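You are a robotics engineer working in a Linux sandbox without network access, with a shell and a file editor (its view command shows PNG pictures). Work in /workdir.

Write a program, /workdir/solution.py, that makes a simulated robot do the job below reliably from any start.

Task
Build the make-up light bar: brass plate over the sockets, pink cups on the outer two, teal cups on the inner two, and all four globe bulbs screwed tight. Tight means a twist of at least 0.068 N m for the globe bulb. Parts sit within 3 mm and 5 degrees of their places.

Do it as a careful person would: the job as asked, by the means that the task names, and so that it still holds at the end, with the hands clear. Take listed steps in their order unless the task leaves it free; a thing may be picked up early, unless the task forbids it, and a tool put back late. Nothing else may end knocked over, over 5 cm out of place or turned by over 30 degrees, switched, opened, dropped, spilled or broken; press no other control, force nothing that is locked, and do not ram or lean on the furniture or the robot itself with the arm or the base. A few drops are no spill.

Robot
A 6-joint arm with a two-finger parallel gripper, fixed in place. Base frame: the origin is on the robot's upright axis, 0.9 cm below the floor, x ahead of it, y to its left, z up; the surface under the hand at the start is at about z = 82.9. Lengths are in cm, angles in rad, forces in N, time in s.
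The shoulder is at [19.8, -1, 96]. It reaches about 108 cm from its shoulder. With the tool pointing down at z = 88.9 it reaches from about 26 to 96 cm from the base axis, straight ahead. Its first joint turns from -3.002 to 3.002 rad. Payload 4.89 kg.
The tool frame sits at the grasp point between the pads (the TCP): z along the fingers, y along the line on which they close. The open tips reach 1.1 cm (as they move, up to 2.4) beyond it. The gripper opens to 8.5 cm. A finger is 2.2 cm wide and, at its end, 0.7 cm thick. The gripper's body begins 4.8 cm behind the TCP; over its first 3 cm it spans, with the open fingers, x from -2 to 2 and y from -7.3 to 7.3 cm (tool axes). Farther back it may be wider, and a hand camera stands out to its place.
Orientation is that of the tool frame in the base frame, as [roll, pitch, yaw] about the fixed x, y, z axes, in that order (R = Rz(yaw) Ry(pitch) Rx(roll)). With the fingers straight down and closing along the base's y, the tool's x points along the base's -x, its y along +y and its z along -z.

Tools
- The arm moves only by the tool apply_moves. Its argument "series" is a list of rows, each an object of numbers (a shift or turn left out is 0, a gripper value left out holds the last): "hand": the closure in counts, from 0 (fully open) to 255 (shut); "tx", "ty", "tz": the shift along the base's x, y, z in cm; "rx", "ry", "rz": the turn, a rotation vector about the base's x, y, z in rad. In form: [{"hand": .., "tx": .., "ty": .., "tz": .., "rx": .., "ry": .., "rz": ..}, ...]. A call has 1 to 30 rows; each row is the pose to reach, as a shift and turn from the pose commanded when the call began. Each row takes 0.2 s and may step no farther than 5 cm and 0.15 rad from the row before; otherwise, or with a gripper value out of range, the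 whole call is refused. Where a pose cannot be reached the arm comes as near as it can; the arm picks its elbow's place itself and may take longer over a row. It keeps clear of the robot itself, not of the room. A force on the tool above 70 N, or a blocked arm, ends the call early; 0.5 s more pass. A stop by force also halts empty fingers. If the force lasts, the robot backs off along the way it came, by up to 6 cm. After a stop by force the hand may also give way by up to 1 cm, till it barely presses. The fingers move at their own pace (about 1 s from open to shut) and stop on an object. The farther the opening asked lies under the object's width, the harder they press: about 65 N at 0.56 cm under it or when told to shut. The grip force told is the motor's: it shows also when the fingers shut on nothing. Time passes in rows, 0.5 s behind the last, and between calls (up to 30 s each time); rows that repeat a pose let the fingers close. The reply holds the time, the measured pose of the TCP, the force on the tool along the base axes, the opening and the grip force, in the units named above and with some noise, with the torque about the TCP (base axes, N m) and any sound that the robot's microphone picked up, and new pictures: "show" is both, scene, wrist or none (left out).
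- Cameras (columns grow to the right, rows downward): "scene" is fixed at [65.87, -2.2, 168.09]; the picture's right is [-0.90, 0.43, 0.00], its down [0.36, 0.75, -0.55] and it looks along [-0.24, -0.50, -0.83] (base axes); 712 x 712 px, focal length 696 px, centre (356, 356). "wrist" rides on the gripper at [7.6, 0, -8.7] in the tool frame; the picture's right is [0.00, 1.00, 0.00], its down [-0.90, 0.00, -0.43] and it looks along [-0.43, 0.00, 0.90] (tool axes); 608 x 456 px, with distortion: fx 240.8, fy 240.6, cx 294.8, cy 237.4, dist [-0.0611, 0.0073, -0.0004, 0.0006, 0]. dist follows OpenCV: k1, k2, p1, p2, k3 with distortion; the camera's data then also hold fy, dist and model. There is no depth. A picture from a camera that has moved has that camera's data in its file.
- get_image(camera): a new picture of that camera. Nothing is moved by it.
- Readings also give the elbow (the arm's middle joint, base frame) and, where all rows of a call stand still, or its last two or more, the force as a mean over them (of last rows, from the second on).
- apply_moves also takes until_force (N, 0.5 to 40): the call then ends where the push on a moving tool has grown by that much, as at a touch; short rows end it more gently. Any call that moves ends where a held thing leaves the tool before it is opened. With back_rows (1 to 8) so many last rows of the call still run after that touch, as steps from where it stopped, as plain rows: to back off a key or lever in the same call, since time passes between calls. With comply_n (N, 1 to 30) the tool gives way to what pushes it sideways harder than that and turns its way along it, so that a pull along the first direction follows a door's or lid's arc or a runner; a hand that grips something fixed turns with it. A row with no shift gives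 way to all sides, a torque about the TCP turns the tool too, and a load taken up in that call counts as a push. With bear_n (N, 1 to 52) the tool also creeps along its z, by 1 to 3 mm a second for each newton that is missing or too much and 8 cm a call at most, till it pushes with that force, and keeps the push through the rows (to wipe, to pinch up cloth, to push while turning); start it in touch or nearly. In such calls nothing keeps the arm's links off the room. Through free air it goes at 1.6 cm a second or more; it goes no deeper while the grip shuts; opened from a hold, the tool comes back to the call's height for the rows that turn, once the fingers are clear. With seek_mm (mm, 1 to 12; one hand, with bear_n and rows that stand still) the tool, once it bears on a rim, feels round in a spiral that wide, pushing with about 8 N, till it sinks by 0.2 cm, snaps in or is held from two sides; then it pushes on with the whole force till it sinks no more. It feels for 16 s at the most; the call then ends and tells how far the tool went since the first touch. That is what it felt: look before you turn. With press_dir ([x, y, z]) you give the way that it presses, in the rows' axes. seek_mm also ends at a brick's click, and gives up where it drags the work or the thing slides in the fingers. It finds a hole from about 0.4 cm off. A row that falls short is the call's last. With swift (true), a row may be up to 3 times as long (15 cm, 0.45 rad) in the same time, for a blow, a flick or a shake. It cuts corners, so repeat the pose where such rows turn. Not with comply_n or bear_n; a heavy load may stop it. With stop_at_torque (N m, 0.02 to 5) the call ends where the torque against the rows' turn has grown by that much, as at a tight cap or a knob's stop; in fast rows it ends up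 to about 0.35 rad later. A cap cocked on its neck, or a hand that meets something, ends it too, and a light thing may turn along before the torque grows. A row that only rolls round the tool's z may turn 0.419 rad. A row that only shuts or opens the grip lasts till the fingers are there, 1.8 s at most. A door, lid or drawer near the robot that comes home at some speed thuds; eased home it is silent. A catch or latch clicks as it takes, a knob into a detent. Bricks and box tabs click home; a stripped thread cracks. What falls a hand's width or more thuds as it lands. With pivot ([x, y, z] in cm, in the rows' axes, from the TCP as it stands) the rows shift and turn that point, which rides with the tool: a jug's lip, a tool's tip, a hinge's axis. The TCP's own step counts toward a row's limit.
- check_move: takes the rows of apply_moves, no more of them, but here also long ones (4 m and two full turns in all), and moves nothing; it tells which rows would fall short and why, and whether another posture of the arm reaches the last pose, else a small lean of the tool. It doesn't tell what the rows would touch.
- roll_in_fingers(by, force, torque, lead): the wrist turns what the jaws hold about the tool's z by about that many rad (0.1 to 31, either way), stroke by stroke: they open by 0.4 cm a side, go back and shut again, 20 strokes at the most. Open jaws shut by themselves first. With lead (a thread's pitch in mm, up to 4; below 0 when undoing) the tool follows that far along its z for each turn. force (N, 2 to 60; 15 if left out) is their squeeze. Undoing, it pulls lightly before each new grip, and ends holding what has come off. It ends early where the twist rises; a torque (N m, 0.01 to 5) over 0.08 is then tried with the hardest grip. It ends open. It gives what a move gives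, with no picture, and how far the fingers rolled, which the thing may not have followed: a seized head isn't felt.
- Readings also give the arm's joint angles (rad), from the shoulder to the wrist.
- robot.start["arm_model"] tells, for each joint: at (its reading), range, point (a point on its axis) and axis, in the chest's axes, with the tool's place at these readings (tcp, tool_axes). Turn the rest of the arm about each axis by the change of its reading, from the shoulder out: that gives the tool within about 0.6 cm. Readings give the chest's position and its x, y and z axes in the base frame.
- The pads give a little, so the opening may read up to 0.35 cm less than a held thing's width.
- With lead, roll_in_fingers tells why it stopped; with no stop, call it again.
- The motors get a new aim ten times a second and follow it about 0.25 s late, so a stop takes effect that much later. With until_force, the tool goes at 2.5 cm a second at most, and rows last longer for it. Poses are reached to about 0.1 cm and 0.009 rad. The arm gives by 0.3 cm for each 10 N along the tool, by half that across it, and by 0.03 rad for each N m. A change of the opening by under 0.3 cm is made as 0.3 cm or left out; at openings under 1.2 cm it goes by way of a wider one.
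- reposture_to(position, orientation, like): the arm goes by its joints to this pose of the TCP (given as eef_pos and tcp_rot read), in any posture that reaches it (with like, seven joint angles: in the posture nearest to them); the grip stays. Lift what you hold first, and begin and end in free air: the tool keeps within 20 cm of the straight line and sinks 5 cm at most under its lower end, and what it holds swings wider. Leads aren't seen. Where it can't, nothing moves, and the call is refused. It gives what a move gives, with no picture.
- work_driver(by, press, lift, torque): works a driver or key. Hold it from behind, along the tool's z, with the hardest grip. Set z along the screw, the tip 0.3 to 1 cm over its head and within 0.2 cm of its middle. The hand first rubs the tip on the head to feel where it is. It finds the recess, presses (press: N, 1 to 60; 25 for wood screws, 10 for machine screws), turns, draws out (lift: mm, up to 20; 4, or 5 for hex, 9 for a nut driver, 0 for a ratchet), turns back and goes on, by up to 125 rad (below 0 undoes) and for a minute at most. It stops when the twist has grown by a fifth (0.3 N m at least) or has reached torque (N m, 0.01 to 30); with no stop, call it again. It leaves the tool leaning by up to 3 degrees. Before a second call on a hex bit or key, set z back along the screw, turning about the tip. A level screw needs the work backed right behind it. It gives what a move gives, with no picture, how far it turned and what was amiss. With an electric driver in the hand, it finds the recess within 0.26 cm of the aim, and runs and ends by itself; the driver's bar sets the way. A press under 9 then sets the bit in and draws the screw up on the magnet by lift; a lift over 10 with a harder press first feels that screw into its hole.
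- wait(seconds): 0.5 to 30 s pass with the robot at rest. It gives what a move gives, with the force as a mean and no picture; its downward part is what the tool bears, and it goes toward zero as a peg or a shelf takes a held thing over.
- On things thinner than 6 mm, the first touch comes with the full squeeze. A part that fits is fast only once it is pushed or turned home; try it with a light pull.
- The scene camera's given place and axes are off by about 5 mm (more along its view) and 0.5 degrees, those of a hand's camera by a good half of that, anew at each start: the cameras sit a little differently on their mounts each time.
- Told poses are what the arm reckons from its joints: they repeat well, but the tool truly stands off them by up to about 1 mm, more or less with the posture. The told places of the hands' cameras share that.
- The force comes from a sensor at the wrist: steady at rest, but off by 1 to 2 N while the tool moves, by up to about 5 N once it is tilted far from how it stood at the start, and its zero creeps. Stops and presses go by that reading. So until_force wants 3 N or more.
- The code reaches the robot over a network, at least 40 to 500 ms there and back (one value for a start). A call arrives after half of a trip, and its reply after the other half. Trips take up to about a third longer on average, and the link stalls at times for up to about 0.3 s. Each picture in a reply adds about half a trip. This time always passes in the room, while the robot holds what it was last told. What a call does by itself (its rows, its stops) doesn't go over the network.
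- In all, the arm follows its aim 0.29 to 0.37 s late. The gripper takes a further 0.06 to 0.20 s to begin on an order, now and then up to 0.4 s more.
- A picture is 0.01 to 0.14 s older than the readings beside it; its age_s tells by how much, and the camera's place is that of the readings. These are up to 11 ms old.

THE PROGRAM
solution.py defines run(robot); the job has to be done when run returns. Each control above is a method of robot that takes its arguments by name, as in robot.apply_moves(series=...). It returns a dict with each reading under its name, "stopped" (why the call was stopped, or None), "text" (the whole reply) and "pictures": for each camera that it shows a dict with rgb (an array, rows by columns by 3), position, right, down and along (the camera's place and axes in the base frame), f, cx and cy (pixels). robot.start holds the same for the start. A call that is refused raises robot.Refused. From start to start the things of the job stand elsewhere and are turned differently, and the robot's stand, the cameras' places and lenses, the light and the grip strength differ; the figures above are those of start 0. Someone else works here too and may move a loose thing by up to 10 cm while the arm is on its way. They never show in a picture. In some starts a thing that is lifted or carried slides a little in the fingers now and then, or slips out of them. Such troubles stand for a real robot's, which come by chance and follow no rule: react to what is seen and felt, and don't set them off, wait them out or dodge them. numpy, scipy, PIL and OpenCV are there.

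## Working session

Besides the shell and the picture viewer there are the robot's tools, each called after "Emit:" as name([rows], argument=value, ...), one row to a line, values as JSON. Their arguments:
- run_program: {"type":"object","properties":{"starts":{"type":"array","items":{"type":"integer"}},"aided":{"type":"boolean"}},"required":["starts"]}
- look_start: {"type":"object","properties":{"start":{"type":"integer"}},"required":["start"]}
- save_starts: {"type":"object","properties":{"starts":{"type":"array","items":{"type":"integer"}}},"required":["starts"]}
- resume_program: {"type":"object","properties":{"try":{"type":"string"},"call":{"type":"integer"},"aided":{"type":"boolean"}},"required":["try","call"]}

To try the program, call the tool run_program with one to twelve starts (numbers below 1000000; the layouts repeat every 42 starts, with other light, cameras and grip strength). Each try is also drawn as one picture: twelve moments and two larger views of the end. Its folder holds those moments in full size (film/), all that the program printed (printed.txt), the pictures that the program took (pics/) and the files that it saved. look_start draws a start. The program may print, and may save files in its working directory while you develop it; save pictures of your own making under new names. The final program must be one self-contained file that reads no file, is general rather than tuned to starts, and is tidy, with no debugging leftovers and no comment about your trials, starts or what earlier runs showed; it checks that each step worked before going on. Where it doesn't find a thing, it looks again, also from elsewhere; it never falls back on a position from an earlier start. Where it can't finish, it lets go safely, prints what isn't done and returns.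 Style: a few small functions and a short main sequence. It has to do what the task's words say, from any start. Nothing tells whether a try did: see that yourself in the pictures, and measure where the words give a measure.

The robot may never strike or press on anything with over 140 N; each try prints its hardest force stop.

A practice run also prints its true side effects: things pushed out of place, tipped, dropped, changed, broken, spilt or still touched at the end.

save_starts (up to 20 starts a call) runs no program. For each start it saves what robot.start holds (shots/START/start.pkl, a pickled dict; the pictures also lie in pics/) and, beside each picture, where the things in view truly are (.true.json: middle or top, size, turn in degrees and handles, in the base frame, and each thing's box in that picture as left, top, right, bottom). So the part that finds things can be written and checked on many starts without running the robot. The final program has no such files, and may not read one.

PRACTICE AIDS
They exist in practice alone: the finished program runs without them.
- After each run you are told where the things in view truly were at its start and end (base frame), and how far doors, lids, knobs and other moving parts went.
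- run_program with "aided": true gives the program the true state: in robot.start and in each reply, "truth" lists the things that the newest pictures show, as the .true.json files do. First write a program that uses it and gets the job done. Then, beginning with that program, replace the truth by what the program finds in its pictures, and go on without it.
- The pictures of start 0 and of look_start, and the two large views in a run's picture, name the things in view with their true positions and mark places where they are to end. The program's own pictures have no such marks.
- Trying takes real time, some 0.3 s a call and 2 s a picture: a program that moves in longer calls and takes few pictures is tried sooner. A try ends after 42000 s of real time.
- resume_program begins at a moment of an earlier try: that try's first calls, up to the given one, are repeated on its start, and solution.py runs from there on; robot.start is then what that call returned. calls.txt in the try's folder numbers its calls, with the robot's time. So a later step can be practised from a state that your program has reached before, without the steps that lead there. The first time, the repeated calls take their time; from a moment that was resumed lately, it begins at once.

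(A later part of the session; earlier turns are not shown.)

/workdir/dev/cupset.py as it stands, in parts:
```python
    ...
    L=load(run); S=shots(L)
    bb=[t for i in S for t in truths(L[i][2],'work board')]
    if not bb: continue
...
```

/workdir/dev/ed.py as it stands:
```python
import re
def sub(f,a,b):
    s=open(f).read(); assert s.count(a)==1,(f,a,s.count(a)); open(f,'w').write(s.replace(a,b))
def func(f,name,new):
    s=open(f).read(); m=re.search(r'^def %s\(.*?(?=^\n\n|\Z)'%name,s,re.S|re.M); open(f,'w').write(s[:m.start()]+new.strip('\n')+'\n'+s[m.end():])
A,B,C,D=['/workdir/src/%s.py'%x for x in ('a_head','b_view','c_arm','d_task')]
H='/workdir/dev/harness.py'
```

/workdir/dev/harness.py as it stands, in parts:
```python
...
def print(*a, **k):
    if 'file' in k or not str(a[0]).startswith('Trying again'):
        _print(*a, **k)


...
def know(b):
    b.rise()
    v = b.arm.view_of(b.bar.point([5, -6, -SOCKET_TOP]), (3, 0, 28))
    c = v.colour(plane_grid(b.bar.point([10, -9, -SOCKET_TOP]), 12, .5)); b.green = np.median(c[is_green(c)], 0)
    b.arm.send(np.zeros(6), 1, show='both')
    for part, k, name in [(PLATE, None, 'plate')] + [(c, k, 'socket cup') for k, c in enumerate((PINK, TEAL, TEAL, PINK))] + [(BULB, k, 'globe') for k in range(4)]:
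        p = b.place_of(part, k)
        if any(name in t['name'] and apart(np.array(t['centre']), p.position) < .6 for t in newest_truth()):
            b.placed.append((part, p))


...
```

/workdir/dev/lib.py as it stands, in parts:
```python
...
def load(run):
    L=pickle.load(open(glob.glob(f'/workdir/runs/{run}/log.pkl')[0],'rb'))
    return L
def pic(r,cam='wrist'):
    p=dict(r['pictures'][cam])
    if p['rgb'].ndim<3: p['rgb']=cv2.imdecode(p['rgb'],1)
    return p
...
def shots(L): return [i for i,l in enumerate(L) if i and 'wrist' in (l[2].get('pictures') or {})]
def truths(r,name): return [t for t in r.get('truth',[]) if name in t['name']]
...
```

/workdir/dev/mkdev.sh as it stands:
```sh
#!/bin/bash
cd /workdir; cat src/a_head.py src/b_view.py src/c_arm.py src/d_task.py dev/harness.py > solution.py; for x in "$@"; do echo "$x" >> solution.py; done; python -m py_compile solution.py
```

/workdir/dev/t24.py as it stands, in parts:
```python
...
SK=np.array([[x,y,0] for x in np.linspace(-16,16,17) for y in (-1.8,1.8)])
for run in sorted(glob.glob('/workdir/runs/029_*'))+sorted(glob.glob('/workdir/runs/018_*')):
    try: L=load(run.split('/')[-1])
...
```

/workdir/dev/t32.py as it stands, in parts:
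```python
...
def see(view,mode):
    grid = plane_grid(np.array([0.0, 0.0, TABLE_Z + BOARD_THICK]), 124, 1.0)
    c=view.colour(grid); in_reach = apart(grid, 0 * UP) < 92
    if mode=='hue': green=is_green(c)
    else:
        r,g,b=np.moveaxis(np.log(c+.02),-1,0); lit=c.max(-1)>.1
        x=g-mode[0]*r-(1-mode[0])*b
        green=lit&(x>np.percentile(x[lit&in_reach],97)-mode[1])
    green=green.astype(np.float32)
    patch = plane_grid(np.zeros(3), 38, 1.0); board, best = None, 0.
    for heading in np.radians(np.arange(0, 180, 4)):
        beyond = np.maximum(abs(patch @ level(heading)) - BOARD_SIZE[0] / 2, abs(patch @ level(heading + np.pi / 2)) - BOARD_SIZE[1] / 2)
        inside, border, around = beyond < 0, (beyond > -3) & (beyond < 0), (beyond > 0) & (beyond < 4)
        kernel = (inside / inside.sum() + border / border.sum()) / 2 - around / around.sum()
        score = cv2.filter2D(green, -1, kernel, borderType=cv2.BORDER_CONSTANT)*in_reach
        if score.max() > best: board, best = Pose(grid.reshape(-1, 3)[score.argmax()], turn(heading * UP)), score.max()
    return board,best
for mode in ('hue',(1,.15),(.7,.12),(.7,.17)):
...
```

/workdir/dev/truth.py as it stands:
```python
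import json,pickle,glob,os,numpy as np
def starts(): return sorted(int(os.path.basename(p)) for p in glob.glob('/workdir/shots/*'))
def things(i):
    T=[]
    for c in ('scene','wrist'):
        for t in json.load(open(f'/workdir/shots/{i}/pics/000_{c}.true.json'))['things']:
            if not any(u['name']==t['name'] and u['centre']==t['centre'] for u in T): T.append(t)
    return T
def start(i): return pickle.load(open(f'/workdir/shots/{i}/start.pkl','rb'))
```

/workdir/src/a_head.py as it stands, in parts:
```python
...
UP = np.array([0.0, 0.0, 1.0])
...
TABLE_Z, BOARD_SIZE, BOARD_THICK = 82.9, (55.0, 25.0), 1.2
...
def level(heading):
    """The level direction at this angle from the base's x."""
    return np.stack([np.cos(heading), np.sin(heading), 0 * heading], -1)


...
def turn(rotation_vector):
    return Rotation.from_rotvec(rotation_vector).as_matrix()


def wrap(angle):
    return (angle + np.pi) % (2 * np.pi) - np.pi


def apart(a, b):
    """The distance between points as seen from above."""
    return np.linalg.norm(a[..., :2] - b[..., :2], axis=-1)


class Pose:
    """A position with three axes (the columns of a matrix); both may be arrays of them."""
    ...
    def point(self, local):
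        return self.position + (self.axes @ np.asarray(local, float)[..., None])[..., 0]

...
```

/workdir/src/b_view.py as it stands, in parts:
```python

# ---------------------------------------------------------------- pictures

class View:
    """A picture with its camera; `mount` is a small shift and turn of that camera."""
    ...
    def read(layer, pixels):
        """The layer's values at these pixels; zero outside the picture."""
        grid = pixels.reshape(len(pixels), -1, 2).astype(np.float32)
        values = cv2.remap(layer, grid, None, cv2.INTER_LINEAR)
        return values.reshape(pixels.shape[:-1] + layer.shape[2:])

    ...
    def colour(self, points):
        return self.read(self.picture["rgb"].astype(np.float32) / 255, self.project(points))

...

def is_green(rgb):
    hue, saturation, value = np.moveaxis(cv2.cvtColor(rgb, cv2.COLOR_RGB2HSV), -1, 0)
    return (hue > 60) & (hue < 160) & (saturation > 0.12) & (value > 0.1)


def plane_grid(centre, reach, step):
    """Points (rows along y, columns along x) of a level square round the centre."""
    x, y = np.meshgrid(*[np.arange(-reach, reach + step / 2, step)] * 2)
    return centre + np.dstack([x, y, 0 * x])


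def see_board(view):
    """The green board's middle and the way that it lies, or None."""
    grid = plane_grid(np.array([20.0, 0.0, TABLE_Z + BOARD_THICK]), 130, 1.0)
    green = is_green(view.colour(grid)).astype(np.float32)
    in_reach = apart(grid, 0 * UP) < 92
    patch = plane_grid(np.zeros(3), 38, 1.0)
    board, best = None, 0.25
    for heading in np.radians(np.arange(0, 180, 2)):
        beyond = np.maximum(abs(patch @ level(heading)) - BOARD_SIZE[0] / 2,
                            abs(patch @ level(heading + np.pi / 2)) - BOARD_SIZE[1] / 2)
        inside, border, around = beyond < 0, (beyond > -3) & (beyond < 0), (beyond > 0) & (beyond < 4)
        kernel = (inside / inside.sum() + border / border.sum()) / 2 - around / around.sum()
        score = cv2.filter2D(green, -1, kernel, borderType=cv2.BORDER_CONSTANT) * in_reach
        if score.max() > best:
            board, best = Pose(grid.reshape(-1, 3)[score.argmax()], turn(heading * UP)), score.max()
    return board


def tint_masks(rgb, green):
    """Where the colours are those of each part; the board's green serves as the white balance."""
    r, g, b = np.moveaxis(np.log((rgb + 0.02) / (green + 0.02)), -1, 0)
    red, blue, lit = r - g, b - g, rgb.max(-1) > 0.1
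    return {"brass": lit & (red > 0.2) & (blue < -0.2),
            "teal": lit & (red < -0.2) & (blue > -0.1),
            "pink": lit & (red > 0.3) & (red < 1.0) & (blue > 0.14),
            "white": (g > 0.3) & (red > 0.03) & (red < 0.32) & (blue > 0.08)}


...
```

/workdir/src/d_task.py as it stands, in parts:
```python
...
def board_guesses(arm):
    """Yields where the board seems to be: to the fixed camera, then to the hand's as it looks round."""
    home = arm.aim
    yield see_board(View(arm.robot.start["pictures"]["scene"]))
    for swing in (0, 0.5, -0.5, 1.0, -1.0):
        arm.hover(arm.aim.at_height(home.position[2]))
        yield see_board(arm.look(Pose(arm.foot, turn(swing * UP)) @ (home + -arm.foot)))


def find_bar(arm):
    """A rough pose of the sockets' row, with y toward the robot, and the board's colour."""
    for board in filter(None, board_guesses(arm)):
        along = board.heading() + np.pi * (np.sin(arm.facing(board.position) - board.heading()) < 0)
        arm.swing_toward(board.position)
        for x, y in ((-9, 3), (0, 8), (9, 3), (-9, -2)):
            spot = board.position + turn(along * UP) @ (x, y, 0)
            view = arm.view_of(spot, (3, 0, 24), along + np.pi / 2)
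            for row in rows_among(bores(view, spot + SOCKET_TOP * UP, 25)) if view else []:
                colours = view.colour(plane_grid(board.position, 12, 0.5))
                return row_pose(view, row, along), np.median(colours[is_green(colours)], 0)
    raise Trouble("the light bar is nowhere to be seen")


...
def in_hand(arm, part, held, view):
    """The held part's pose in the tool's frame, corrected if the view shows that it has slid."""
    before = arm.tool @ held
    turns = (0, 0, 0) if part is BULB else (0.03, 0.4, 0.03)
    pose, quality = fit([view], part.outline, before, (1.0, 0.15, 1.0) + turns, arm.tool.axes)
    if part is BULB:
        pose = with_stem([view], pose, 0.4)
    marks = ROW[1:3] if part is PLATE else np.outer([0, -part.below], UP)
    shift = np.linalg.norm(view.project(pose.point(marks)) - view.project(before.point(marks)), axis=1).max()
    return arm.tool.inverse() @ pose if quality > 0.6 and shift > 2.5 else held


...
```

```bash
cd /workdir/dev && python - <<'EOF'
from ed import *
func(B,'is_green','''
def greenest(rgb, share):
    """Which colours are about as green as the greenest share of them, whatever the light's cast."""
    greenness, lit = np.log((rgb[..., 1] + 0.02) / (rgb[..., 0] + 0.02)), rgb.max(-1) > 0.1
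    return lit & (greenness > np.quantile(np.r_[greenness[lit], 0], 1 - share) - 0.15)
''')
func(B,'see_board','''
def see_board(view, near):
    """The green board's middle, in reach and not far from `near`, and the way that it lies; or None."""
    grid = plane_grid(np.array([0.0, 0.0, TABLE_Z + BOARD_THICK]), 124, 1.0)
    possible = (apart(grid, 0 * UP) < 92) & (apart(grid, near) < 65)
    green = greenest(view.colour(grid), 0.03).astype(np.float32)
    patch = plane_grid(np.zeros(3), 38, 1.0)
    board, best = None, 0.25
    for heading in np.radians(np.arange(0, 180, 2)):
        beyond = np.maximum(abs(patch @ level(heading)) - BOARD_SIZE[0] / 2,
                            abs(patch @ level(heading + np.pi / 2)) - BOARD_SIZE[1] / 2)
        inside, border, around = beyond < 0, (beyond > -3) & (beyond < 0), (beyond > 0) & (beyond < 4)
        kernel = (inside / inside.sum() + border / border.sum()) / 2 - around / around.sum()
        score = cv2.filter2D(green, -1, kernel, borderType=cv2.BORDER_CONSTANT) * possible
        if score.max() > best:
            board, best = Pose(grid.reshape(-1, 3)[score.argmax()], turn(heading * UP)), score.max()
    return board
''')
sub(D,'''["scene"]))
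    for swing''','''["scene"]), home.position)
    for swing''')
sub(D,'''(home + -arm.foot)))
''','''(home + -arm.foot)), home.position)
''')
sub(D,"colours[is_green(colours)]","colours[greenest(colours, 0.2)]")
open('lib.py','a').write('''
def is_green(rgb):
    hue, saturation, value = np.moveaxis(cv2.cvtColor(rgb, cv2.COLOR_RGB2HSV), -1, 0)
    return (hue > 60) & (hue < 160) & (saturation > 0.12) & (value > 0.1)
''')
EOF
cat > t29.py <<'EOF'
from lib import *
import truth as TR
np.set_printoptions(precision=2)
src=open('/workdir/src/b_view.py').read(); i=src.index('def see_board'); exec(src[i:src.index('def tint_masks')].replace('return board','return board,best'))
for cam in ('scene','wrist'):
    E=[]
    for s in TR.starts():
        S=TR.start(s); T=TR.things(s); pl=[t for t in T if 'plate' in t['name']][0]
        K=Pose(pl['centre'],turn(np.radians(pl['yaw']+180)*UP)); c=K.point([9.7,0,0]); h=np.array(S['eef_pos'])
        b,q=see_board(View(S['pictures'][cam]),h)
        e=(apart(b.position,c),abs(np.degrees(wrap(2*(b.heading()-K.heading()))/2))) if b else (-1,-1)
        E.append([s,q,*e,apart(h,c),np.hypot(*c[:2])])
    E=np.array(E); print(cam,len(E),'none',(E[:,2]<0).sum(),'bad',(E[:,2]>9).sum()); print(E[np.argsort(-E[:,2])[:4]], E.min(0), np.median(E,0), E.max(0))
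d=[]
for run in sorted(glob.glob('/workdir/runs/032_*'))+sorted(glob.glob('/workdir/runs/029_*')):
    L=load(run.split('/')[-1]); S=shots(L)
    if not S: continue
    b=[t for i in S for t in truths(L[i][2],'work board')][0]
    c=View(pic(L[S[0]][2])).colour(plane_grid(np.array(b['centre']),12,.5)); m=greenest(c,.2)
    d.append([*np.log(np.median(c[m],0)/np.median(c[is_green(c)],0)),m.mean()])
print(np.min(d,0),np.max(d,0))
EOF
python t29.py
```

```text
scene 131 none 0 bad 0
[[  3.     0.37   4.83   7.    50.58  74.47]
 [238.     0.37   4.43   6.    33.32  65.66]
 [268.     0.43   4.21   6.    20.15  71.34]
 [ 75.     0.42   3.82   6.    12.33  66.35]] [ 0.    0.37  0.27  0.   12.24 58.41] [213.     0.44   1.75   3.    33.32  73.65] [278.     0.53   4.83  10.    58.46  80.17]
wrist 131 none 0 bad 23
[[  3.     0.35  70.78   1.    50.58  74.47]
 [211.     0.43  60.95  10.    46.57  74.5 ]
 [244.     0.45  57.39  50.    44.93  79.67]
 [ 40.     0.42  54.08  15.    53.18  73.21]] [ 0.    0.27  0.28  0.   12.24 58.41] [213.     0.36   2.5    3.    33.32  73.65] [278.     0.64  70.78  88.    58.46  80.17]
[-0.01 -0.01 -0.01  0.45] [0.12 0.1  0.13 0.77]
```

```bash
cd /workdir/dev && python - <<'EOF'
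from ed import *
func(B,'greenest','''
def greenest(rgb, share, slack=0.0):
    """Which colours are among the greenest share of them or within the slack of it, in any light."""
    greenness, lit = np.log((rgb[..., 1] + 0.02) / (rgb[..., 0] + 0.02)), rgb.max(-1) > 0.1
    return lit & (greenness > np.quantile(np.r_[greenness[lit], 0], 1 - share) - slack)
''')
sub(B,"greenest(view.colour(grid), 0.03)","greenest(view.colour(grid), 0.03, slack=0.15)")
sub(B,"apart(grid, near) < 65","apart(grid, near) < 70")
sub(D,"greenest(colours, 0.2)","greenest(colours, 0.45)")
EOF
sed -i "s/greenest(c,.2)/greenest(c,.45)/;s/for cam in ('scene','wrist')/for cam in ('scene',)/;s/print(np.min(d,0),np.max(d,0))/d=np.array(d); d=np.c_[d[:,1],d[:,0]-d[:,1],d[:,2]-d[:,1]]; print(np.min(d,0),np.max(d,0))/" t29.py; python t29.py | sed -n '1p;$p'; python stats.py 032 | grep -E " q'|torque|sightings" | cut -c1-90; cd ..; dev/mkdev.sh; cd dev; N=2 python mock.py 41 2>&1 | tail -4 | cut -c1-100
```

```text
scene 131 none 0 bad 0
[-0.03 -0.01 -0.02] [0.01 0.01 0.01]
('bar', 'sightings') 11 [23, 23, 23] 23.0 [23, 23]
('brass', 'in_hand q') 11 [0.58, 0.6, 0.6] 0.6 [0.65, 0.66]
('brass', 'loose q') 12 [1.3, 1.33, 1.34] 1.44 [1.46, 1.48]
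('bulb', 'in_hand q') 36 [0.84, 0.88, 0.91] 1.04 [1.14, 1.22]
('bulb', 'loose q') 38 [0.53, 0.55, 1.29] 1.38 [1.44, 1.49]
('bulb', 'tight q') 36 [1.22, 1.23, 1.24] 1.35 [1.46, 1.47]
('bulb', 'torque') 36 [0.2, 0.21, 0.21] 0.26 [0.31, 0.31]
('pink', 'in_hand q') 21 [0.99, 0.99, 1.01] 1.08 [1.27, 1.27]
('pink', 'loose q') 33 [0.38, 0.46, 0.63] 1.22 [1.35, 1.35]
('teal', 'in_hand q') 19 [0.91, 0.99, 1.0] 1.06 [1.14, 1.15]
('teal', 'loose q') 27 [1.14, 1.18, 1.2] 1.23 [1.3, 1.3]
The light bar is built.
]

[([-0.0, 9.0, 2.6], np.float64(0.0)), ([-12.7, 9.0, 4.6], np.float64(0.0)), ([-4.3, 9.0, 4.6], np.fl
```

```bash
cd /workdir/dev && python - <<'EOF'
from ed import *
sub(D,"if quality > 0.6 and shift > 2.5","if quality > 0.5 and shift > 2.5")
sub(H,"b.green = np.median(c[is_green(c)], 0)","b.green = np.median(c[greenest(c, .45)], 0)")
EOF
cd ..; dev/mkdev.sh; rm -rf src_v4; cp -r src src_v4
```

```text
(no output)
```

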